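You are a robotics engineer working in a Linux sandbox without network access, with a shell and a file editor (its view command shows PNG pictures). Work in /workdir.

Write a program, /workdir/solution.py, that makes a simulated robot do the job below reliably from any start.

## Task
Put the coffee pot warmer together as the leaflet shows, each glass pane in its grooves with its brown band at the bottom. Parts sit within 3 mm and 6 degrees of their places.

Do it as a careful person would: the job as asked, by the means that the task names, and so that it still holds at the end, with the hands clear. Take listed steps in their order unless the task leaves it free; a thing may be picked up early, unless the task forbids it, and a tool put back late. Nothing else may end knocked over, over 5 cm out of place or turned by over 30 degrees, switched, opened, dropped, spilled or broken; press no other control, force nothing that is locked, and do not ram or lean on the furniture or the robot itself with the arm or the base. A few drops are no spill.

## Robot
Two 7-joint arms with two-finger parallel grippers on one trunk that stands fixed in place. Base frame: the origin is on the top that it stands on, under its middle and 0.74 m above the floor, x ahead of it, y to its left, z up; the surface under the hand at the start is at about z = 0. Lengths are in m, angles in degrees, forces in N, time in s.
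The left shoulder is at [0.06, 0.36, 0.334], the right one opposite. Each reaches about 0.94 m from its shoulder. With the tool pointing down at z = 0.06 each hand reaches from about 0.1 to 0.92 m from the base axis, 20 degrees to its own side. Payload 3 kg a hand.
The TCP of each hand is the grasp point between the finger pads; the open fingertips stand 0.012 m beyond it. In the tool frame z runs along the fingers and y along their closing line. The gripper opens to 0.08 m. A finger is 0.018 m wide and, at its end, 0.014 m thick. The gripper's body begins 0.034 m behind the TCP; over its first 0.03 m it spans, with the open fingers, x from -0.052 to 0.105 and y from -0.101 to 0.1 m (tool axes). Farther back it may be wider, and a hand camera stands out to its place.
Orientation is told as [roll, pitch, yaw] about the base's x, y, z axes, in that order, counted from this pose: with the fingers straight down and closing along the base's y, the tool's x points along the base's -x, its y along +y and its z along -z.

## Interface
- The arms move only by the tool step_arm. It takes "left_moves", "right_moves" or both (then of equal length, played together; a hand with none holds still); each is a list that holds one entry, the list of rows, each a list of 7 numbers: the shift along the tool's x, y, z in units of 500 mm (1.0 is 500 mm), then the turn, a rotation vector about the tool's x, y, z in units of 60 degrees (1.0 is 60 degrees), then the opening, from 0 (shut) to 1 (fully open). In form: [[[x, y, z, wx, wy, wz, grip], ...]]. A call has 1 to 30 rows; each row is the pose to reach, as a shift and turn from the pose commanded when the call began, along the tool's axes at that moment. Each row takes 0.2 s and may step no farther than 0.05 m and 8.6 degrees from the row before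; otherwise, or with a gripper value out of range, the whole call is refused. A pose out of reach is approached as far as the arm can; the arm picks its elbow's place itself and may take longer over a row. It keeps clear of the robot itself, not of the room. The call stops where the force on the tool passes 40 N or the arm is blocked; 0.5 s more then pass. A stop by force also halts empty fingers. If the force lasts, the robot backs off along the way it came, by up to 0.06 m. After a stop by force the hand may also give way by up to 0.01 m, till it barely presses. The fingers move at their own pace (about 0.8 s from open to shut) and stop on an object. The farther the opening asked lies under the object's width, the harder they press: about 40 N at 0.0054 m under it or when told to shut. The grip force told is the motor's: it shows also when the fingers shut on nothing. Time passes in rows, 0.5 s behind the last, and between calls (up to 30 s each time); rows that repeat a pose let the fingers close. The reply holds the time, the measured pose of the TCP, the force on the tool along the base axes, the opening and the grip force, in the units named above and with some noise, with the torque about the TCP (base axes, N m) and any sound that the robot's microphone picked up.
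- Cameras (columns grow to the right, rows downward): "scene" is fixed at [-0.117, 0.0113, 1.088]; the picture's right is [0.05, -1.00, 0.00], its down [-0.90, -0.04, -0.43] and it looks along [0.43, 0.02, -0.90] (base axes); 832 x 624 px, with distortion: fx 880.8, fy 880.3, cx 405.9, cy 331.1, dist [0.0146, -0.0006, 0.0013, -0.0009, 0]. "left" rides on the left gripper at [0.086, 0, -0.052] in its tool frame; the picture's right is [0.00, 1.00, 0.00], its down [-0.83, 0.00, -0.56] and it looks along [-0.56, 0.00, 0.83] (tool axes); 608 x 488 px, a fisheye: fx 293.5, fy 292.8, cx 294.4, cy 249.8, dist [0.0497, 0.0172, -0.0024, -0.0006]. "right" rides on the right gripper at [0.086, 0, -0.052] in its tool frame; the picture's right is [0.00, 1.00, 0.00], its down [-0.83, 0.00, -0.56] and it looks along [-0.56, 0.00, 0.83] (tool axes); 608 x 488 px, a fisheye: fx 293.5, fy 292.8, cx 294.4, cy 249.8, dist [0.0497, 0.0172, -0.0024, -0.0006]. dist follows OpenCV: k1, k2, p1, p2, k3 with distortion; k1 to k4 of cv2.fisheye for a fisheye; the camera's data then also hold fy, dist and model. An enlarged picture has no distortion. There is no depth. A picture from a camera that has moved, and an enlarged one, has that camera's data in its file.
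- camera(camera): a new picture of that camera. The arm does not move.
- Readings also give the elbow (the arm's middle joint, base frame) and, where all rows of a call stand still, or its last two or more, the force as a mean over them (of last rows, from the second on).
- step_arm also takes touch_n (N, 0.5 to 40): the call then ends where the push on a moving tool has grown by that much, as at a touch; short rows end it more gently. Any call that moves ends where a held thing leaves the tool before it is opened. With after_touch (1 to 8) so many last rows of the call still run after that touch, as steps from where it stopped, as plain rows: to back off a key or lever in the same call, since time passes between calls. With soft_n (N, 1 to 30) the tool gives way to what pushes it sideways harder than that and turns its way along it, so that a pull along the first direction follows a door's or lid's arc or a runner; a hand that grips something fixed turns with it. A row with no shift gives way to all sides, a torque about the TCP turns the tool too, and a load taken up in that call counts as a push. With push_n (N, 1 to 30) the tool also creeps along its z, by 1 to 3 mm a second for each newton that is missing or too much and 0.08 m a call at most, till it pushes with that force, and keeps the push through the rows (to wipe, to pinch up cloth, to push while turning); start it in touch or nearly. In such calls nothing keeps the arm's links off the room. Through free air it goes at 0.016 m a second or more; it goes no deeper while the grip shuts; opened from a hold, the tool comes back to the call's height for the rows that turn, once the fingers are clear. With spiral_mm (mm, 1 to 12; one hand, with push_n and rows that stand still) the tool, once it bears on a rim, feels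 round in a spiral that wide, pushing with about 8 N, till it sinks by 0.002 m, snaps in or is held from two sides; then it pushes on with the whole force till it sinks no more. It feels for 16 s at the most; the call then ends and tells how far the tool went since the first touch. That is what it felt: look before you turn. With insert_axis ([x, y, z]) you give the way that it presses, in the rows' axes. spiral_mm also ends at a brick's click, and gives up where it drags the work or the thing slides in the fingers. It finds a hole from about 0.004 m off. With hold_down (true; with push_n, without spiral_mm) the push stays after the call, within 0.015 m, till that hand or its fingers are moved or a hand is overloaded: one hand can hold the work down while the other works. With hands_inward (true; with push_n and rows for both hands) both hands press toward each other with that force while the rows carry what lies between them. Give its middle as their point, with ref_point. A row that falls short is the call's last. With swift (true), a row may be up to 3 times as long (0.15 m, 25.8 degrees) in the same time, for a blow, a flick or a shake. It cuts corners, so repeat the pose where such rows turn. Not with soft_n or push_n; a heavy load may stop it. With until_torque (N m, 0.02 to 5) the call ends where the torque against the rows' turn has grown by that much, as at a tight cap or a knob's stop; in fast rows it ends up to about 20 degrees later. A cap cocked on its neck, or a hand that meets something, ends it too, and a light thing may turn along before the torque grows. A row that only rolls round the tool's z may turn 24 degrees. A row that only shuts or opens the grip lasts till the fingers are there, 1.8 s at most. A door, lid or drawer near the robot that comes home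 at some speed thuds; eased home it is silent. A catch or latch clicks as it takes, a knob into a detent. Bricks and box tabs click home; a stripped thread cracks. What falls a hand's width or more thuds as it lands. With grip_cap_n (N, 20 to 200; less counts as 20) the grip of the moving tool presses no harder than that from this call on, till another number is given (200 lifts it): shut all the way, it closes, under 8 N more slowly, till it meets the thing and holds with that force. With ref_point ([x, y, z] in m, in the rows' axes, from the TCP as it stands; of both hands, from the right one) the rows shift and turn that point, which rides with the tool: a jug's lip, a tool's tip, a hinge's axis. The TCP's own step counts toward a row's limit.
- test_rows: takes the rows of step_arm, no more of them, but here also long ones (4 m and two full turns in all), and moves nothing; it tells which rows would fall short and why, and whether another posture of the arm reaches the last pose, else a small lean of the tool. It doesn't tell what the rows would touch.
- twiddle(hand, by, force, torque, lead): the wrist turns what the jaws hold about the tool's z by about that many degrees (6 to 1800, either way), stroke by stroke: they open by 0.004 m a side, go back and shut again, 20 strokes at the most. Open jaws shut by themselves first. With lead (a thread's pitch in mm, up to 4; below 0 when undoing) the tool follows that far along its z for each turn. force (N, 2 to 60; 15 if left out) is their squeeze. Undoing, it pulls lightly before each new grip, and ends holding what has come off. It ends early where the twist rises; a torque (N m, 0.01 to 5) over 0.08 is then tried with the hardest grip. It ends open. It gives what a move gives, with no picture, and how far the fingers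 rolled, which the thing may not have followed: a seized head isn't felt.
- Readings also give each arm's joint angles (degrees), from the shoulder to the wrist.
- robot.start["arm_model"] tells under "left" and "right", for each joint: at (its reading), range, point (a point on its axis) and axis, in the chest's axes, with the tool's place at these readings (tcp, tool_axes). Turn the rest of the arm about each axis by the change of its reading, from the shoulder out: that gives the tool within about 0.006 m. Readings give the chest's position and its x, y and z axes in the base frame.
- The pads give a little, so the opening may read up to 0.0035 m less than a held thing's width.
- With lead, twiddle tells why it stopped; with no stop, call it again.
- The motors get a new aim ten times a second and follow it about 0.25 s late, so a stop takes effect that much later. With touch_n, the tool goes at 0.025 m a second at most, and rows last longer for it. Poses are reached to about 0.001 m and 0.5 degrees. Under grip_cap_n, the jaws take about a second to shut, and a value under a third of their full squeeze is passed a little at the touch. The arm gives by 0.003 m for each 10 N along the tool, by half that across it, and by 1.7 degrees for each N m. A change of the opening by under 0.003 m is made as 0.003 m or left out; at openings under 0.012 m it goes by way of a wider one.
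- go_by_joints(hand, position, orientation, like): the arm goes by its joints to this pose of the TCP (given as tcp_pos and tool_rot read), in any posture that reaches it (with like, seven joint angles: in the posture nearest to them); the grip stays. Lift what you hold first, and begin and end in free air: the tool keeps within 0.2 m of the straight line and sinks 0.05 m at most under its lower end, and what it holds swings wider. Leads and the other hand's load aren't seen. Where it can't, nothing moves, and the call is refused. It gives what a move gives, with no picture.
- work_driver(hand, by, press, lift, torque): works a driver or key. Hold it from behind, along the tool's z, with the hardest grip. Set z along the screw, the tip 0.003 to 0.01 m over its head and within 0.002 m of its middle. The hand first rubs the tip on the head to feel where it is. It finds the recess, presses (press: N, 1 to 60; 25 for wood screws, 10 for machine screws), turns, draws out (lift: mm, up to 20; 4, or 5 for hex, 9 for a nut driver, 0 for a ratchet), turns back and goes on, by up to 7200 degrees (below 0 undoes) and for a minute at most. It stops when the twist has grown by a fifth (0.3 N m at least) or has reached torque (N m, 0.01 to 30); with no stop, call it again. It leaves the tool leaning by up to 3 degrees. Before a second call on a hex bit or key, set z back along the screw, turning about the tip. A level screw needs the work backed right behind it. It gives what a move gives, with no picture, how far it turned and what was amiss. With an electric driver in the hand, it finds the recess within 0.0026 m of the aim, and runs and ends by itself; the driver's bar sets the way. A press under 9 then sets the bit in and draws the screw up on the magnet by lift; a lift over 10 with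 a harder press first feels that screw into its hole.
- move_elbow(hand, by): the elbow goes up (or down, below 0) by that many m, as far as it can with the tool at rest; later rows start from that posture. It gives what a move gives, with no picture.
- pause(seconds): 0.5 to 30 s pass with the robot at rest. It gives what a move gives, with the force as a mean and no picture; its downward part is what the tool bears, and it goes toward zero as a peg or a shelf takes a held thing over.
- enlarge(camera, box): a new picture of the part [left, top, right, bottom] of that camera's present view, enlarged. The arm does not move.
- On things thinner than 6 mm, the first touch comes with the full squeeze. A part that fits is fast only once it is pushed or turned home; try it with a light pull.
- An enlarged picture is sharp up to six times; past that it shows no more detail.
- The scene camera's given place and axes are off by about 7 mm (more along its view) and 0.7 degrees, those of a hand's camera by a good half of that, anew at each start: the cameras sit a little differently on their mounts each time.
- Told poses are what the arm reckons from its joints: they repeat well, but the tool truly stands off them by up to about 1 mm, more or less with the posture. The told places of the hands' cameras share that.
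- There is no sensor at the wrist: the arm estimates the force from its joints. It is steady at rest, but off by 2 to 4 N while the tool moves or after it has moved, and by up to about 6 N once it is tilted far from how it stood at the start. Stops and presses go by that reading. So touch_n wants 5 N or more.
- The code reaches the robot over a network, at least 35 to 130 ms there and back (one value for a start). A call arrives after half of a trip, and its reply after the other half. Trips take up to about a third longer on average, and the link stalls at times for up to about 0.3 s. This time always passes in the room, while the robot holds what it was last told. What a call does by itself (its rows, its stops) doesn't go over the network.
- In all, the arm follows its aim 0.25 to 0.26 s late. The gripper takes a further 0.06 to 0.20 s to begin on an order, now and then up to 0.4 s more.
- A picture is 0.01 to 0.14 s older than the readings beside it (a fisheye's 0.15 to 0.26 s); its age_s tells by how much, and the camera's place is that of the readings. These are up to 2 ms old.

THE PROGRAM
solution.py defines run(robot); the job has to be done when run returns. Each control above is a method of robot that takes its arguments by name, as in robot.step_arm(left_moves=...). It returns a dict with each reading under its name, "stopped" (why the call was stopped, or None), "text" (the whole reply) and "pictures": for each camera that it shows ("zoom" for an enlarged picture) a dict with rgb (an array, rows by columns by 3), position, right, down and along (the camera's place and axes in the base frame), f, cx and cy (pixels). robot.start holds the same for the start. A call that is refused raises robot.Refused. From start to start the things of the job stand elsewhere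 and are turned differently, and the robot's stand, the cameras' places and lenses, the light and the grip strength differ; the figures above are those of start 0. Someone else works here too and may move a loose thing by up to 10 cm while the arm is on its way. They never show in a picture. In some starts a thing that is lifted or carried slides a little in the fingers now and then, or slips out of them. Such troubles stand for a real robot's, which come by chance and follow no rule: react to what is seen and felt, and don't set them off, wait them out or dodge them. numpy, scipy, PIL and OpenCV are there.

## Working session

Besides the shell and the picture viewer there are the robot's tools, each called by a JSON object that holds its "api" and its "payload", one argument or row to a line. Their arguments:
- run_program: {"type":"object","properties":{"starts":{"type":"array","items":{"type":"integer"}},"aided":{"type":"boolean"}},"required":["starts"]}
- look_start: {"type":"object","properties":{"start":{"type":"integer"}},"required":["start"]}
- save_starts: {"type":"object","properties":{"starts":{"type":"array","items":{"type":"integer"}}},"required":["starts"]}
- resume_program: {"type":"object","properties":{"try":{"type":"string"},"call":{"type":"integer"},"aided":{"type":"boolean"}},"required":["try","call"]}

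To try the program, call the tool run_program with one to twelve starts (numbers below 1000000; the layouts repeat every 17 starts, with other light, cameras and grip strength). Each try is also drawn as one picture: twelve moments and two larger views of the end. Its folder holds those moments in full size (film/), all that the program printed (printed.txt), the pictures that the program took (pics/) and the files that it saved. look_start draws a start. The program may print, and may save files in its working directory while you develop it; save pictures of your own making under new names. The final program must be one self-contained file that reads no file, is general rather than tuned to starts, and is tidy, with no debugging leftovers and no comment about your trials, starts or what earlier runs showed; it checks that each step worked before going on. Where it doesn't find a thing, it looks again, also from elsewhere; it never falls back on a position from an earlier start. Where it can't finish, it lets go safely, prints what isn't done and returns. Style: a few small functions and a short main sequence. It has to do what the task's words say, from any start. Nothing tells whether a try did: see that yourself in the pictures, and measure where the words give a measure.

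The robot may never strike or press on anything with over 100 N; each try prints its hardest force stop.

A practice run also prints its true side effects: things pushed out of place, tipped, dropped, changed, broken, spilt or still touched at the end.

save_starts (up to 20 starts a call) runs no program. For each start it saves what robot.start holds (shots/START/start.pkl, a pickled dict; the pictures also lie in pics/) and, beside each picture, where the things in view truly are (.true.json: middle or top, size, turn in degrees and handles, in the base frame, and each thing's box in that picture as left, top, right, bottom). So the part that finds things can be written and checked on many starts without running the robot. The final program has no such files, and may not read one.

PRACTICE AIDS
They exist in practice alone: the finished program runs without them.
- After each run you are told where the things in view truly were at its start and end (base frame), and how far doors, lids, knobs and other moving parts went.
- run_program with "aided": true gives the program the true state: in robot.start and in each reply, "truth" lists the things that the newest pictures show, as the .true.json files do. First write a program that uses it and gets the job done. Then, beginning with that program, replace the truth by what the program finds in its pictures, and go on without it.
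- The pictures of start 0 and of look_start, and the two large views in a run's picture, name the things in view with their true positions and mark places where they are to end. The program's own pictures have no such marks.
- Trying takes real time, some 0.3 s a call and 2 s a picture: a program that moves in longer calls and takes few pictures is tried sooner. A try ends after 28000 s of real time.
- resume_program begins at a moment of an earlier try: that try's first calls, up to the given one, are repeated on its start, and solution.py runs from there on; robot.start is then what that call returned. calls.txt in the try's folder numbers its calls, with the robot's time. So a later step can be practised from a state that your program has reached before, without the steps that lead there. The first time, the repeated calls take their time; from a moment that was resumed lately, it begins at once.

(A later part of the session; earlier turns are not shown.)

{"api": "run_program", "payload": {
  "starts": [84,79],
  "aided": true
}}

```text
start 84: the program ran to its end; ended at 512 s after 219 calls; force stops 0; side effects: none; picture: runs/019_start84/film.png
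truly, at the start (base frame, m): brass candle cup middle [0.43, 0.337, 0.006], turned 99.0 degrees; white tealight middle [0.469, 0.01, 0.008], turned 100.0 degrees; short glass chimney middle [0.175, 0.117, 0.023], turned -173.0 degrees; short green glass pane middle [0.313, 0.244, 0.04], turned -110.0 degrees; short green glass pane middle [0.35, 0.23, 0.04], turned -110.0 degrees; long orange glass pane middle [0.388, 0.216, 0.04], turned -110.0 degrees; long orange glass pane middle [0.425, 0.202, 0.04], turned -110.0 degrees; bronze crown frame middle [0.415, -0.168, 0.008], turned 14.0 degrees; long brass grate bar middle [0.14, 0.002, 0.009], turned -48.0 degrees; short brass grate bar middle [0.108, -0.148, 0.009], turned -12.0 degrees; leaflet middle [0.643, 0.029, 0.133], turned -90.0 degrees; bronze warmer base middle [0.315, 0.02, 0.047], turned -90.0 degrees; beech pane stand middle [0.369, 0.223, 0.01], turned -110.0 degrees; beech bar stand middle [0.275, -0.17, 0.007], turned -90.0 degrees
truly, at the end (base frame, m): brass candle cup middle [0.43, 0.337, 0.006], turned 99.0 degrees; white tealight middle [0.469, 0.01, 0.008], turned 100.0 degrees; short glass chimney middle [0.131, 0.15, 0.027], turned -79.0 degrees; short green glass pane middle [0.314, -0.364, 0.002], turned -35.0 degrees; short green glass pane middle [0.35, 0.23, 0.04], turned -110.0 degrees; long orange glass pane middle [0.488, -0.48, 0.002], turned -95.0 degrees; long orange glass pane middle [0.425, 0.202, 0.04], turned -110.0 degrees; bronze crown frame middle [0.415, -0.168, 0.008], turned 14.0 degrees; long brass grate bar middle [0.48, 0.48, 0.003], turned -97.0 degrees; short brass grate bar middle [0.309, 0.474, 0.003], turned 12.0 degrees

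start 79: the program ran to its end; ended at 350 s after 154 calls; force stops 0; side effects: none; picture: runs/019_start79/film.png
truly, at the start (base frame, m): brass candle cup middle [0.316, 0.235, 0.006], turned 86.0 degrees; white tealight middle [0.423, -0.002, 0.008], turned 62.0 degrees; short glass chimney middle [0.219, 0.112, 0.023], turned -11.0 degrees; short green glass pane middle [0.342, 0.149, 0.04], turned -114.0 degrees; short green glass pane middle [0.379, 0.132, 0.04], turned -114.0 degrees; long orange glass pane middle [0.415, 0.116, 0.04], turned -114.0 degrees; long orange glass pane middle [0.452, 0.099, 0.04], turned -114.0 degrees; bronze crown frame middle [0.428, -0.259, 0.008], turned -94.0 degrees; long brass grate bar middle [0.145, -0.132, 0.009], turned -100.0 degrees; short brass grate bar middle [0.212, -0.218, 0.009], turned -101.0 degrees; leaflet middle [0.632, -0.135, 0.133], turned -93.0 degrees; bronze warmer base middle [0.315, -0.08, 0.047], turned -90.0 degrees; beech pane stand middle [0.397, 0.124, 0.01], turned -114.0 degrees; beech bar stand middle [0.275, -0.27, 0.007], turned -90.0 degrees
truly, at the end (base frame, m): brass candle cup middle [0.316, 0.235, 0.006], turned 86.0 degrees; white tealight middle [0.423, -0.002, 0.008], turned 62.0 degrees; short glass chimney middle [0.475, 0.285, 0.027], turned -140.0 degrees; short green glass pane middle [0.342, 0.149, 0.04], turned -114.0 degrees; short green glass pane middle [0.336, -0.475, 0.002], turned 115.0 degrees; long orange glass pane middle [0.489, 0.478, 0.002], turned -95.0 degrees; long orange glass pane middle [0.452, 0.099, 0.04], turned -114.0 degrees; bronze crown frame middle [0.428, -0.259, 0.008], turned -94.0 degrees; long brass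 grate bar middle [0.301, 0.48, 0.003], turned -95.0 degrees; short brass grate bar middle [0.212, -0.218, 0.009], turned -101.0 degrees
```

```bash
cd /workdir; export OMP_NUM_THREADS=1; ls runs/019_start84/v*.pkl | tail -1; grep -E "TOOK|TROUBLE| v[0-9]+ " runs/019_start84/log.txt | cut -c1-70 | tail -16; tail -2 runs/019_start84/calls.txt | cut -c1-100; python dev/show.py 19:84 15r 18r 21r 27r; python -c "
import cv2;i=cv2.imread('/workdir/tmp/show.png');cv2.imwrite('/workdir/tmp/show.png',cv2.resize(i,None,fx=.65,fy=.65,interpolation=cv2.INTER_AREA))"
```

```text
runs/019_start84/v032.pkl
[229s c96]   v17 settle base 0.73 d[ 0.21 -0.    0.15  0.04 -0.23  0.0
[282s c104]   v18 settle long pane 1 0.78 d[ 1.91 -1.92  0.39 -0.1   0
[285s c107]   v19 settle long pane 1 0.83 d[-0.16  0.32 -0.11  0.4  -0
[291s c111] TOOK long pane 1 ('right', np.float64(4.6), np.float64(0.0
[334s c128]   v21 settle short bar 0.73 d[-1.71 -0.52 -1.35  0.02  0.0
[338s c131]   v22 settle short bar 0.75 d[-0.22  0.01  0.47 -0.08  0.0
[342s c135] TOOK short bar ('left', np.float64(14.1), np.float64(0.0),
[379s c152]   v24 settle short pane 1 0.69 d[-2.22  1.77 -0.42 -0.21 -
[383s c155]   v25 settle short pane 1 0.72 d[ 0.16 -0.01  0.27 -0.01 -
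[388s c159] TOOK short pane 1 ('right', np.float64(11.8), np.float64(1
[425s c175]   v27 settle long bar 0.80 d[-0.87 -0.82 -0.52  0.13  0.05
[431s c178]   v28 settle long bar 0.75 d[ 0.55 -0.08  0.07 -0.01  0.09
[436s c182] TOOK long bar ('left', np.float64(7.5), np.float64(0.0), a
[475s c200]   v30 settle chimney 0.83 d[-2.66  0.5   0.19  0.01 -0.   
[478s c203]   v31 settle chimney 0.83 d[-0.    0.13  0.16  0.01 -0.   
[484s c207] TOOK chimney ('right', np.float64(19.7), np.float64(75.0),
218 511.2 s go_by_joints
219 511.9 s step_arm
```

View /workdir/tmp/show.png

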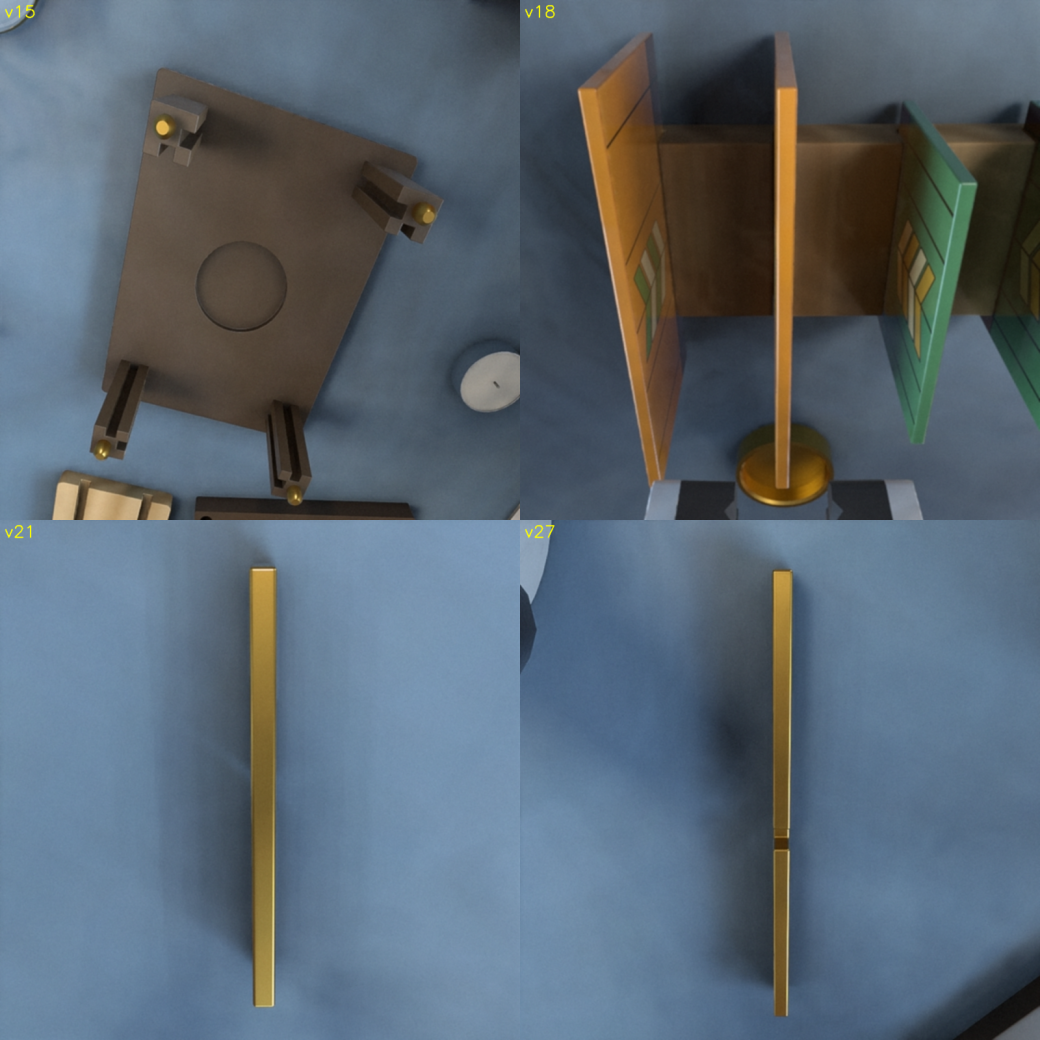

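```bash
cd /workdir; export OMP_NUM_THREADS=1; grep search runs/019_start84/log.txt | cut -c1-60 | head -8; python dev/show.py 19:84 20r 23r 26r 29r 32r; python -c "
import cv2;i=cv2.imread('/workdir/tmp/show.png');cv2.imwrite('/workdir/tmp/show.png',cv2.resize(i,None,fx=.7,fy=.7,interpolation=cv2.INTER_AREA))"
```

```text
[48s c28]   search base 0.49 at[311.75  23.61  -1.83  90.2 ]
[61s c33]   search base 0.48 at[311.9   23.57  -1.83 -89.92]
[76s c38]   search base 0.49 at[311.79  23.6   -1.86 -89.85]
[101s c46]   search base 0.52 at[311.94  23.58  -1.85 -90.05
[128s c54]   search base 0.52 at[311.94  23.58  -1.85 -90.05
[155s c62]   search base 0.52 at[311.94  23.58  -1.85 -90.05
[229s c96]   search frame 0.77 at[ 414.74 -167.96   -0.1    
[229s c96]   search leaflet 0.74 at[645.73  30.49  -0.   -90
```

View /workdir/tmp/show.png

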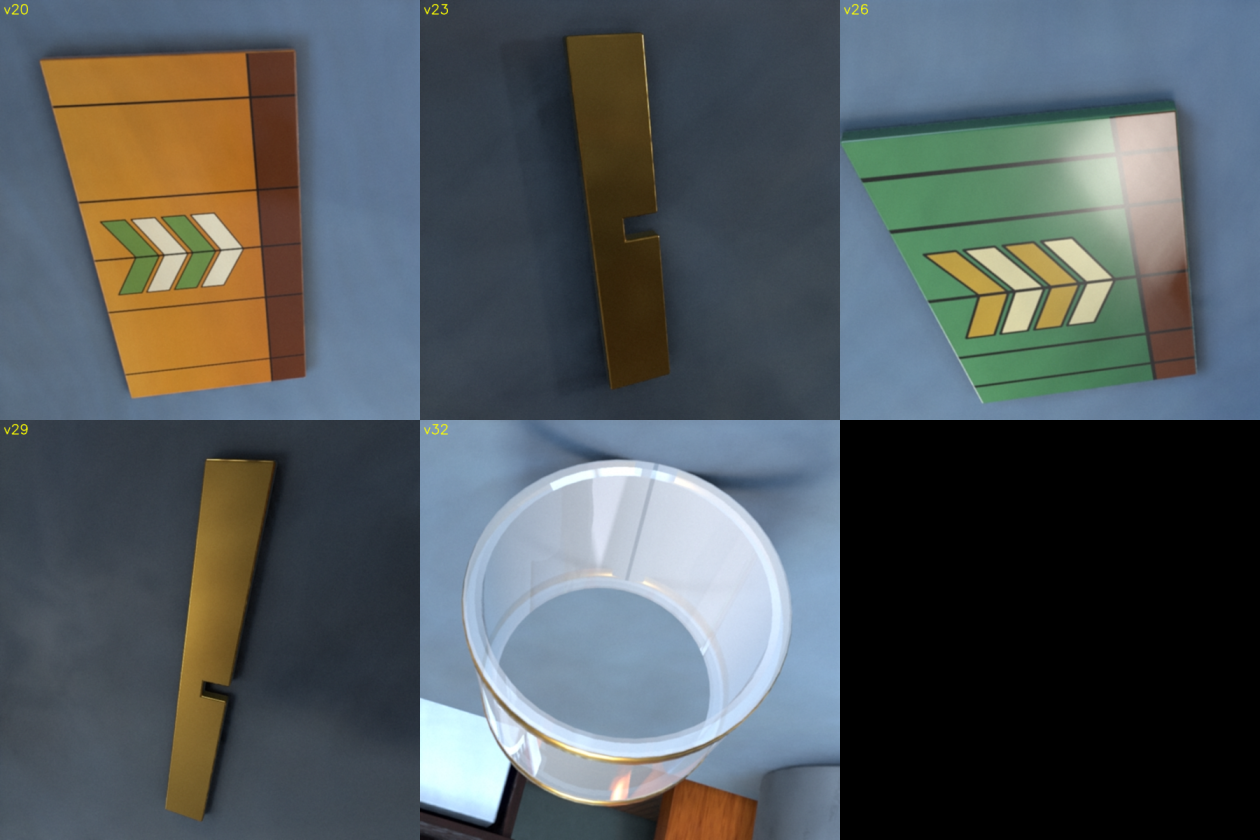

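```bash
cd /workdir && wc -l src/* && cat src/1_geometry.py
```

```text
  292 src/1_geometry.py
  232 src/2_vision.py
  187 src/3_arm.py
  105 src/4_plan.py
  418 src/5_job.py
 1234 total
"""Puts the coffee pot warmer together with the two arms and their hand cameras.

Lengths are in mm and angles in degrees. A pose is a 4x4 matrix; a part's own frame has its
origin in the middle of its foot, x along its length and z up.
"""
from collections import Counter
from contextlib import suppress
from dataclasses import dataclass, field, replace
from heapq import merge
from itertools import chain, islice, product
from operator import itemgetter

import cv2
import numpy as np
from numpy.linalg import inv, norm
from scipy.ndimage import maximum_filter1d
from scipy.optimize import least_squares
from scipy.spatial.transform import Rotation


class Trouble(Exception):
    """A step that did not work."""


# ------------------------------------------------------------------ geometry

def pose(x=0, y=0, z=0, rx=0, ry=0, rz=0):
    """A shift and a rotation vector as a pose; arrays give a stack of poses."""
    values = np.stack(np.broadcast_arrays(x, y, z, rx, ry, rz), -1).astype(float)
    rows = values.reshape(-1, 6)
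    T = np.tile(np.eye(4), (len(rows), 1, 1))
    T[:, :3, :3] = Rotation.from_rotvec(rows[:, 3:], degrees=True).as_matrix()
    T[:, :3, 3] = rows[:, :3]
    return T.reshape(values.shape[:-1] + (4, 4))


def twist(T):
    """The shift and rotation vector of a pose."""
    return np.concatenate([T[..., :3, 3], Rotation.from_matrix(T[..., :3, :3]).as_rotvec(degrees=True)], -1)


def raised(T, height):
    return pose(z=height) @ T


def level(T, z):
    """The pose stood upright at that height."""
    return pose(*T[:2, 3], z, rz=np.degrees(np.arctan2(T[1, 0], T[0, 0])))


def placed(T, points):
    return points @ T[..., :3, :3].swapaxes(-1, -2) + T[..., None, :3, 3]


def grid(*axes):
    return np.stack(np.meshgrid(*axes, indexing='ij'), -1).reshape(-1, len(axes))


def box(x, y, z):
    """A box as its low and high corner; a single number is a half width."""
    return np.sort(np.array([(-s, s) if np.isscalar(s) else s for s in (x, y, z)], float).T, 0)


def line(a, b, step=3):
    """Samples of an edge: each is a point and the edge's direction there."""
    a, b = np.array(a, float), np.array(b, float)
    n = int(np.ceil(norm(b - a) / step))
    return np.c_[a + np.outer(np.arange(n) + .5, b - a) / n, np.tile((b - a) / norm(b - a), (n, 1))]


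def loop(corners, step=3):
    return np.vstack([line(a, b, step) for a, b in zip(corners, np.roll(corners, -1, 0))])


def rectangle(x, y, z, step=3):
    return loop([(x, y, z), (-x, y, z), (-x, -y, z), (x, -y, z)], step)


def ring(r, z, x=0, y=0, n=60):
    a = np.arange(n) * 2 * np.pi / n
    return np.c_[x + r * np.cos(a), y + r * np.sin(a), np.full(n, z), -np.sin(a), np.cos(a), 0 * a]


def fourfold(edges=(), boxes=()):
    """Edges and boxes with their mirror images in x and y."""
    signs = np.array(list(product((1, -1), (1, -1), (1,))))
    return ([e * np.tile(s, 2) for e in edges for s in signs],
            [np.sort(b * s, 0) for b in boxes for s in signs])


@dataclass(eq=False)
class Thing:
    """A thing's edges, its solid boxes and upright tubes, spots that have its colour,
    spots beyond it that have not, the room that a passing hand leaves it, how far it may
    lean where it stands, and its pose."""
    name: str
    edges: list = ()
    boxes: list = ()
    tubes: list = ()
    colour: str = 'any'
    spots: list = ((0, 0, 0),)
    beyond: list = ()
    berth: float = 10
    sway: float = 0
    at: np.ndarray = field(default_factory=pose)

    def __post_init__(self):
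        self.edges = np.vstack([np.zeros((0, 6)), *self.edges])
        self.spots = np.array(self.spots, float)

    def put(self, at):
        return replace(self, edges=[self.edges], at=at)

    def points(self):
        return placed(self.at, self.edges[:, :3])

    def offset(self, at):
        """How far the thing's edges would move, at the most, if it went to that pose."""
        return norm(self.put(at).points() - self.points(), axis=1).max()

    def hulls(self):
        return [*self.boxes, *[box(r1, r1, (z0, z1)) for _, r1, z0, z1 in self.tubes]]

    def on_side(self):
        """The pose in which it lies on its side."""
        return pose(z=np.vstack(self.hulls())[:, 1].max(), rx=90)

    def lies(self):
        return self.at[2, 2] < .7

    def freedoms(self, shift, lift, tilt, turn, sway):
        """Amounts along the table, upward, of tilt and of turn as the six freedoms in the thing's own frame."""
        if self.lies():
            return shift, lift, shift, tilt, turn, tilt
        return shift, shift, lift, tilt + sway * self.sway, tilt, tilt if self.tubes else turn

    def lift_over(self, points):
        """How far each set of points has to rise to pass over the thing."""
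        upright = inv(level(self.at, 0))
        x, y, z = np.moveaxis(placed(upright, points), -1, 0)
        hulls = np.sort(placed(upright @ self.at, np.array(self.hulls())), 1) + [[-self.berth], [self.berth]]
        return np.max([((x > low[0]) & (x < high[0]) & (y > low[1]) & (y < high[1])) * (high[2] - z)
                       for low, high in hulls], (0, -1))

    def distance(self, points):
        """How far the points are from the thing: zero inside it, and only roughly beyond 20 mm."""
        corners = np.vstack(self.hulls())
        p = placed(inv(self.at), points.reshape(-1, 3))
        distance = norm(p - np.clip(p, corners.min(0), corners.max(0)), axis=1)
        p = p[distance < 20]
        r, z = np.hypot(p[:, 0], p[:, 1]), p[:, 2]
        gaps = [norm(p - np.clip(p, low, high), axis=1) for low, high in self.boxes]
        gaps += [np.hypot(r - np.clip(r, r0, r1), z - np.clip(z, z0, z1)) for r0, r1, z0, z1 in self.tubes]
        distance[distance < 20] = np.min(gaps, 0)
        return distance.reshape(points.shape[:-1])

    def hides(self, points, eye, skin=.2):
        """Which of the points the thing hides from the eye."""
        hidden = np.zeros(len(points), bool)
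        p = placed(inv(self.at), points)
        ray = placed(inv(self.at), eye[None]) - p + 1e-7
        for low, high in self.boxes:
            a, b = (low + skin - p) / ray, (high - skin - p) / ray
            hidden |= np.minimum(np.maximum(a, b).min(1), 1) > np.maximum(np.minimum(a, b).max(1), 0)
        for r0, r1, z0, z1 in self.tubes:
            t0, t1 = np.sort(np.clip([(z0 + skin - p[:, 2]) / ray[:, 2], (z1 - skin - p[:, 2]) / ray[:, 2]], 0, 1), 0)
            nearest = np.clip(-(p * ray)[:, :2].sum(1) / (ray[:, :2] ** 2).sum(1), t0, t1)
            r = [norm((p + t[:, None] * ray)[:, :2], axis=1) for t in (nearest, t0, t1)]
            hidden |= (t1 > t0) & (r[0] < r1 - skin) & (np.maximum(r[1], r[2]) > r0 + skin)
        return hidden


def clearance(points, things):
    """The least distance between the things and each set of points."""
    return np.min([np.full(points.shape[:-2], np.inf), *[thing.distance(points).min(-1) for thing in things]], 0)


# ------------------------------------------------------------------ the things of the job

def make_base():
    post = np.array([(73, 53), (57, 53), (57, 47.6), (61.5, 47.6), (61.5, 42.4), (57, 42.4), (57, 37),
                     (62.4, 37), (62.4, 41.5), (67.6, 41.5), (67.6, 37), (73, 37)])
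    edges, boxes = fourfold(
        [loop(np.c_[post, np.full(12, 84)], 2), loop(np.c_[post, np.full(12, 14)], 4),
         *[line((*post[k], 14), (*post[k], 84), 6) for k in (0, 1, 2, 5, 6, 7, 10, 11)],
         line((0, 61, 14), (78, 61, 14)), line((81, 0, 14), (81, 58, 14)),
         line((0, 61, 0), (78, 61, 0), 6), line((81, 0, 0), (81, 58, 0), 6)],
        [box((57, 73), (47.6, 53), (0, 84)), box((67.6, 73), (37, 53), (0, 84)), box((61.5, 73), (41.5, 53), (0, 84)),
         box((57, 62.4), (37, 42.4), (0, 84)), box((63.7, 70.3), (43.7, 50.3), (84, 93.2))])
    return Thing('base', edges + [ring(23.9, 14)], boxes + [box(81, 61, (0, 14))],
                 colour='brown', spots=[(35, 0, 14), (-35, 0, 14), (0, 40, 14), (0, -40, 14)])


def make_frame():
    inner = np.array([(0, 48), (3, 48), (3, 36), (56, 36), (56, 3), (68, 3), (68, 0)])
    edges, boxes = fourfold(
        [*[line((*a, 16), (*b, 16), 2) for a, b in zip(inner, inner[1:])], ring(4.1, 16, 67, 47, 16),
         line((0, 55, 16), (73, 55, 16)), line((75, 0, 16), (75, 53, 16)),
         line((0, 55, 0), (73, 55, 0), 5), line((75, 0, 0), (75, 53, 0), 5),
         line((0, 36, 0), (56, 36, 0), 5), line((56, 0, 0), (56, 36, 0), 5)],
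        [box((-1, 75), (36, 55), (0, 16)), box((56, 75), (-1, 55), (0, 16))])
    return Thing('frame', edges, boxes, colour='brown',
                 spots=[(30, 45, 16), (-30, -45, 16), (65, -20, 16), (-65, 20, 16)])


def make_plate(name, outline, half, colour, sway=0):
    """An upright pane or bar from its outline in x and z and half its thickness."""
    (x, z), foot = np.max(outline, 0), np.min(outline, 0)[1]
    edges = [loop([(a, y, b) for a, b in outline], 2) for y in (half, -half)]
    edges += [line((a, -1.2, b), (a, 1.2, b), .3) for a, b in outline]
    return Thing(name, edges, [box(x, half, (foot, z))], colour=colour, sway=sway,
                 spots=[(k * x, 0, z) for k in (.2, -.2, .8, -.8, .5, -.5)], beyond=[(x + 9, 0, z), (-x - 9, 0, z)])


def make_pane(name, x, colour):
    return make_plate(name, [(x, .1), (x, 67.9), (-x, 67.9), (-x, .1)], 2, colour, sway=7)


def make_bar(name, x, notched, plain):
    notch = notched + np.sign(plain - notched) * 9.4
    side = [(3.1, notch), (3.1, notched), (x, notched), (x, plain)]
    return make_plate(name, side + [(-a, b) for a, b in side[::-1]], 2.5, 'brass')


def make_leaflet():
    edges = [line((-210, -96, 1), (210, -96, 1), 8), *[line((x, -96, 1), (x, 0, 134), 8) for x in (-210, 210)]]
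    steps = [box(210, (y, 96), (0, (y + 96) * 1.38)) for y in range(-93, 96, 9)]
    spots = [(x, -94, 4) for x in (0, -100, 100, -195, 195)]
    return Thing('leaflet', edges, steps, colour='white', spots=spots, berth=40)


def make_things():
    slots = [line((x, -35, 14), (x, 35, 14)) for x in (-23, -17, 17, 23)]
    round_spots = lambda r, z: [(r, 0, z), (-r, 0, z), (0, r, z), (0, -r, z)]
    things = [
        make_base(), make_frame(), make_leaflet(),
        Thing('bar stand', [rectangle(38, 35, 14), *slots],
              [box(x, 35, (0, 14)) for x in ((-38, -23), 17, (23, 38))],
              colour='beech', spots=[(0, 0, 14), (31, 20, 14), (-31, -20, 14)]),
        *[make_pane(f'long pane {k}', 60.9, 'orange') for k in (1, 2)],
        *[make_pane(f'short pane {k}', 40.9, 'green') for k in (1, 2)],
        Thing('cup', [ring(23, 12), ring(21, 12), ring(19.9, 10.75), ring(22.8, 0)],
              tubes=[(21, 22.8, 0, 12), (19.9, 22.8, 0, 10.75), (-1, 22.8, 0, 4)],
              colour='brass', spots=round_spots(18, 9)),
        Thing('tealight', [ring(19, 16), ring(19, 0, n=30)], tubes=[(-1, 19, 0, 16)],
              colour='white', spots=round_spots(11, 16)),
        make_bar('long bar', 67.3, 17.8, .2), make_bar('short bar', 47.3, .2, 17.8),
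        Thing('chimney', [ring(23.6, 45.3), *[ring(26.6, z) for z in (1, 5, 41, 45.1)]],
              tubes=[(23.6, 26.3, 0, 45.4)], spots=[(0, 0, 46)])]
    return {thing.name: thing for thing in things}


def make_pane_stand(panes):
    """The stand under the four panes."""
    at = panes[0].at.copy()
    at[:3, 3] = np.mean([pane.at[:3, 3] for pane in panes], 0) * (1, 1, 0)
    return Thing('pane stand', boxes=[box(32, 76, (0, 20))], at=at)


def make_robot(margin=0):
    """The pole and the two arms' columns."""
    column = [(-1, 88 + margin, 0, 60), (-1, 75 + 1.8 * margin, 0, 145), (-1, 65 + margin / 2, 0, 250), (-1, 98, 250, 420)]
    return [Thing('pole', boxes=[box((-200, 75), 30, (70, 140))], tubes=[(-1, 52, 0, 330)]),
            *[Thing('column', tubes=column, at=pose(60, y)) for y in (360, -360)]]


def hand_boxes(opening):
    """The hand in the tool frame: six boxes for the fingers, then the body, the camera and the wrist."""
    y = opening / 2
    fingers = [box(9, s * np.array(span), z) for s in (1, -1)
               for span, z in (((y, y + 14), (-8, 12)), ((y + 1, y + 21), (-18, -8)), ((y + 2, y + 27), (-34, -18)))]
    body = [box(22, 102, (-110, -34)), box(31, 102, (-110, -55)), box((72, 108), 15, (-88, -53)), box((30, 80), 8, (-100, -66)),
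            box((-53, 0), 18, (-86, -47)), box(46, 46, (-290, -110))]
    return fingers + body


def make_hand(opening):
    """The hand as a thing that the other hand has to keep clear of."""
    boxes = hand_boxes(opening)
    return Thing('hand', boxes=[*boxes[:6], *np.add(boxes[6:], [[-10], [10]])])


def hand_points(opening):
    """Points on the hand's surface, in the tool frame."""
    points = []
    for low, high in hand_boxes(opening):
        spacing = 6 if high[2] > -20 else 12 if high[2] > -100 else 23
        p = grid(*[np.linspace(a, b, int((b - a) / spacing) + 2) for a, b in zip(low, high)])
        points.append(p[((p == low) | (p == high)).any(1)])
    return np.vstack(points)
```

```bash
cd /workdir && cat src/2_vision.py
```

```text
# ------------------------------------------------------------------ vision

DIRECTIONS = 12
COLOURS = {
    'any': lambda warm, green, light: light > -9,
    'brown': lambda warm, green, light: (warm > .3) & (warm < 1.1) & (light < .1),
    'beech': lambda warm, green, light: (warm > .5) & (warm < 1.15) & (light > -.3),
    'brass': lambda warm, green, light: (warm > .7) | (warm > .1) & (light > .45),
    'orange': lambda warm, green, light: (warm > .7) & (green < -.25),
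    'green': lambda warm, green, light: (green > .05) & (warm + green > .2),
    'white': lambda warm, green, light: (warm > .1) & (warm < .6) & (light > -.1),
}


def camera_pose(picture):
    turn = Rotation.from_matrix(np.c_[picture['right'], picture['down'], picture['along']])
    return pose(*np.array(picture['position']) * 1000, *turn.as_rotvec(degrees=True))


class View:
    """A pinhole picture from a hand camera, with maps of its edges and colours."""

    def __init__(self, picture, arm):
        self.told = camera_pose(picture)
        self.f, self.centre = picture['f'], np.array([picture['cx'], picture['cy']])
        self.arm, self.hand = arm, Thing('hand', boxes=hand_boxes(arm.width)[:6], at=arm.tool)
        self.rgb = cv2.GaussianBlur(picture['rgb'].astype(np.float32), (0, 0), .9)
        self.image = self.rgb * 100 / np.clip(np.median(self.rgb), 50, 130)
        self.size = np.array(self.rgb.shape[1::-1])
        self.gaps, self.masks = self.edge_maps(), {}

    @property
    def camera(self):
        return self.told @ self.arm.mount

    def edge_maps(self):
        """For each direction, the distance of every pixel from an edge that runs that way."""
        dx, dy = (cv2.Sobel(self.image, cv2.CV_32F, *order) for order in ((1, 0), (0, 1)))
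        edges = cv2.Canny(dx.astype(np.int16), dy.astype(np.int16), 12, 24, L2gradient=True) > 0
        way = np.arctan2(2 * (dx * dy).sum(2), (dx * dx - dy * dy).sum(2)) + np.pi
        along = [np.cos(way - 2 * np.pi * k / DIRECTIONS) > .8 for k in range(DIRECTIONS)]
        gaps = [cv2.distanceTransform(np.uint8(~(edges & a)), cv2.DIST_L2, 3) for a in along]
        return np.minimum(gaps, 250).astype(np.uint8)

    def project(self, points):
        """The pixels of the points, and the mm that a pixel spans at each."""
        p = placed(inv(self.camera), points)
        scale = np.maximum(p[..., 2], 1) / self.f
        return p[..., :2] / scale[..., None] + self.centre, scale

    def pixel(self, uv):
        """Array indices of the pixels, and which of them lie in the picture."""
        index = np.clip(uv + .5, 3, self.size - 4).astype(int)
        return (index[..., 1], index[..., 0]), (abs(index - uv) < 1).all(-1)

    def sees(self, points, things, skin=.2):
        seen = self.pixel(self.project(points)[0])[1]
        for thing in [self.hand, *things]:
            seen[seen] = ~thing.hides(points[seen], self.camera[:3, 3], skin)
        return seen

    def colour_vote(self, points, colour):
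        """1 where the colour (judged against the table's) is at a point, -1 where not, 0 outside the picture."""
        if colour not in self.masks:
            r, g, b = np.log((self.rgb + 4) / self.arm.table_colour).transpose(2, 0, 1)
            self.masks[colour] = cv2.dilate(np.uint8(COLOURS[colour](r - b, g - r, (r + g + b) / 3)), np.ones((5, 5)))
        index, inside = self.pixel(self.project(points)[0])
        return inside * np.where(self.masks[colour][index], 1, -1)

    def edge_hits(self, edges, poses, slack):
        """For each pose, how many edge samples meet a picture edge and how many are in the picture."""
        uv, scale = self.project(placed(poses, edges[:, :3]))
        step = self.project(placed(poses, edges[:, :3] + edges[:, 3:]))[0] - uv
        way = np.rint(np.arctan2(step[..., 1], step[..., 0]) * DIRECTIONS / np.pi).astype(int) % DIRECTIONS
        index, inside = self.pixel(uv)
        hits = np.clip(1 - (self.gaps[(way, *index)] / (slack / scale + 1)) ** 2, 0, 1)
        return np.array([(hits * inside).sum(-1), inside.sum(-1)])

    def level_edges(self, points):
        """From 0 to 1: how clearly a short level edge shows at each point."""
        slope = norm(cv2.blur(cv2.Sobel(self.image, cv2.CV_32F, 0, 1, scale=.125), (7, 1)), axis=2)
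        ridge = np.maximum(slope - cv2.blur(slope, (1, 11)), 0) ** 2
        index, inside = self.pixel(self.project(points)[0])
        return np.where(inside, maximum_filter1d(ridge / (ridge + 2.25), 3, axis=0)[index], .2)

    def edge_points(self, edges, at, slack):
        """The picture's edge next to each sample: its pixel, its normal, a weight and the slack in pixels."""
        uv, scale = self.project(placed(at, edges[:, :3]))
        along = self.project(placed(at, edges[:, :3] + edges[:, 3:]))[0] - uv
        along /= norm(along, axis=1, keepdims=True) + 1e-9
        normal, spread = along[:, ::-1] * (1, -1), np.clip(slack / scale, 1, 10)[:, None]
        reach = int(2.5 * spread.max()) + 3
        steps = np.arange(-reach, reach + 1)
        across = uv[:, None] + steps[:, None] * normal[:, None]
        profile = np.mean([cv2.remap(self.image, np.float32(across + k * along[:, None]), None, cv2.INTER_CUBIC)
                           for k in (-2, 0, 2)], 0)
        slope = norm(profile[:, 2:] - profile[:, :-2], axis=2)
        before, here, after = slope[:, :-2], slope[:, 1:-1], slope[:, 2:]
        peak = (here >= after) & (here > before)
        offset = steps[2:-2] + peak * (after - before) / np.maximum(4 * here - 2 * after - 2 * before, 1e-6)
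        weight = peak * here ** 2 / (here ** 2 + 64) * np.exp(-.5 * (offset / spread) ** 2)
        best = np.arange(len(uv)), weight.argmax(1)
        return uv + offset[best][:, None] * normal, normal, weight[best], spread[:, 0]


def visible_edges(thing, view, others):
    return thing.edges[view.sees(thing.points(), [thing, *others])]


def rank(poses, edges, views, slack, samples):
    """The poses, sorted by the share of the edges that the pictures bear out."""
    edges, scores = edges[np.linspace(0, len(edges) - 1, samples).astype(int)], []
    for part in np.array_split(poses, len(poses) // 4000 + 1):
        hits, count = sum(view.edge_hits(edges, part, slack) for view in views)
        scores.append(hits / (count + .3 * samples))
    return poses[np.argsort(-np.concatenate(scores), kind='stable')]


def fit(thing, view, others, play):
    """Fits the thing's pose to the picture, each freedom within about its play.

    Gives the pose and its support: the share of the thing's visible edges that were found.
    """
    x = np.zeros(6)
    for slack in (1, .7, .5, .35, .25, .15, .15):
        trials = thing.at @ pose(*(x + np.eye(7, 6, -1) * .01).T)
        edges = visible_edges(thing.put(trials[0]), view, others)
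        if len(edges) < 12:
            return thing.at, 0
        found, normal, weight, spread = view.edge_points(edges, trials[0], slack)
        miss = ((found - view.project(placed(trials, edges[:, :3]))[0]) * normal).sum(-1) * weight ** .5 / spread
        slopes = np.r_[(miss[0] - miss[1:]).T / .01, np.eye(6) / play]
        x += np.linalg.lstsq(slopes, np.r_[miss[0], -x / play], rcond=None)[0]
    return thing.at @ pose(*x), weight.sum() / (len(weight) + 10)


def settle(thing, view, others, reach, play):
    """The best pose within reach (in each freedom) of the thing's, and its support."""
    edges, at, reach = visible_edges(thing, view, others), thing.at, np.array(reach, float)
    while len(edges) and reach[:3].max() > 1:
        shifts = grid(*[np.linspace(-r, r, 7 if r else 1) for r in reach])
        shifts = shifts[np.argsort(norm(shifts, axis=1))]
        at = rank(at @ pose(*shifts.T), edges, [view], reach[:3].max() / 3, 150)[0]
        reach /= 2
    return fit(thing.put(at), view, others, play)


def finger_slips(n=4000):
    """Moves of a part in the fingers (along the pads, down, a tilt) and their odds: it stays, slides or pivots."""
    random = np.random.default_rng(0)
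    moves = [random.normal(0, spread, (n, 3)) + np.outer(random.random(n), (0, slide, 0))
             for spread, slide in (((1, 1, .35), 0), ((1, 1, .5), 20), ((3, 3, 5), 6))]
    return np.vstack(moves), np.repeat((.8, .15, .05), n)


def find_in_fingers(part, view):
    """The pose of a held part that may have slipped since it was taken, and its support."""
    sideways = np.array((.01, 1, .01, .5, .01, .01 if part.tubes else .5))
    part, tool = part.put(fit(part, view, [], sideways)[0]), view.hand.at
    moved = lambda move: raised(tool @ pose(move[..., 0], ry=move[..., 2]) @ inv(tool) @ part.at, -move[..., 1])
    edges, (moves, odds) = visible_edges(part, view, []), finger_slips()
    across = edges[abs(edges[:, 4]) > .9, :3]
    odds = odds * np.exp(.75 * view.level_edges(placed(moved(moves), across[::len(across) // 41 + 1])).sum(1))
    median = [values[order][np.searchsorted(np.cumsum(odds[order]), odds.sum() / 2)]
              for values, order in zip(moves.T, np.argsort(moves.T))]
    move = np.average(moves, 0, odds * (norm(moves - median, axis=1) < 3) + 1e-12)
    return fit(part.put(moved(move)), view, [], (1, 1, 1, 1, 1, .01) if part.tubes else sideways)


def band_down(pane, view):
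    pass


def colour_share(thing, views, others):
    """The share of the thing's spots that show its colour."""
    spots = placed(thing.at, thing.spots)
    votes = np.array([view.colour_vote(spots, thing.colour) * view.sees(spots, others, -3) for view in views])
    return min((votes > 0).any(0).sum() / max(votes.any(0).sum(), len(spots) * .5), 1)


def guesses(thing, views, others, area):
    """Poses in the area (rows of x and y) where the thing's colour and outline show, best first."""
    anchors = np.c_[area, np.full(len(area), placed(thing.at, thing.spots)[0, 2])]
    likely = np.zeros(len(anchors), bool)
    for view in views:
        match = view.colour_vote(anchors, thing.colour) > 0
        likely[match] |= view.sees(anchors[match], others, -3)
    rest = pose(*-placed(thing.at, thing.spots)[0, :2]) @ thing.at
    yaws = np.arange(0, 180 if thing.lies() else 1, 8) if thing.tubes else np.arange(0, 360, 4)
    poses = (pose(*anchors[likely, :2].T)[:, None] @ pose(rz=yaws) @ rest).reshape(-1, 4, 4)
    for spot, sign in [*product(thing.spots[1:4], [1]), *product(thing.beyond, [-1])]:
        points = placed(poses, np.array([spot]))[:, 0]
        poses = poses[sign * sum(view.colour_vote(points, thing.colour) for view in views) >= 0]
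    points = thing.points()
    hidden = [thing.hides(points, thing.at[:3, 3] + eye) for eye in grid((-200, 200), (-200, 200), (500,))]
    outline = thing.edges[np.sum(hidden, 0) < 2]
    poses = rank(poses, outline, views, 4, 20)[:8000]
    poses = poses[clearance(placed(poses, thing.spots), others) > 3]
    return rank(poses, outline, views, 3, 100)


def search(thing, views, others, area):
    """Looks for the thing all over the area; gives the best pose and its support."""
    poses, best = guesses(thing, views, others, area), (thing.at, 0)
    reach, play = thing.freedoms(5, 0, 0, 3, 0), thing.freedoms(3, .3, .1, 3, .3)
    for _ in range(10):
        if not len(poses):
            break
        guess = thing.put(poses[0])
        shown = np.array([len(visible_edges(guess, view, others)) for view in views]) ** 2 + 1e-6
        fits = [settle(guess, view, others, reach, play) for view in views]
        support = np.array([found[1] for found in fits])
        at = fits[np.argmax(support * shown)][0]
        share = colour_share(thing.put(at), views, others)
        best = max(best, (at, np.average(support, weights=shown) * share), key=itemgetter(1))
        poses = poses[norm(poses[:, :2, 3] - poses[0, :2, 3], axis=1) > 9]
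    return best


def mount_error(views, poses):
    """The change of the camera's mount that makes all views show the base at one place, and that place."""
    corners = grid((-70, 70), (-50, 50), (0, 84))
    cameras = np.array([view.camera for view in views])

    def misfit(x):
        seen = placed(cameras @ pose(*x[:6]) @ inv(cameras) @ poses, corners)
        return np.r_[(seen - placed(pose(x[6], x[7], rz=x[8]), corners)).ravel(), x[:6] * (.05, .05, .05, .5, .5, .5)]

    x = least_squares(misfit, np.r_[np.zeros(6), twist(poses[0])[[0, 1, 5]]], loss='soft_l1', f_scale=.3).x
    return pose(*x[:6]), pose(x[6], x[7], rz=x[8])
```

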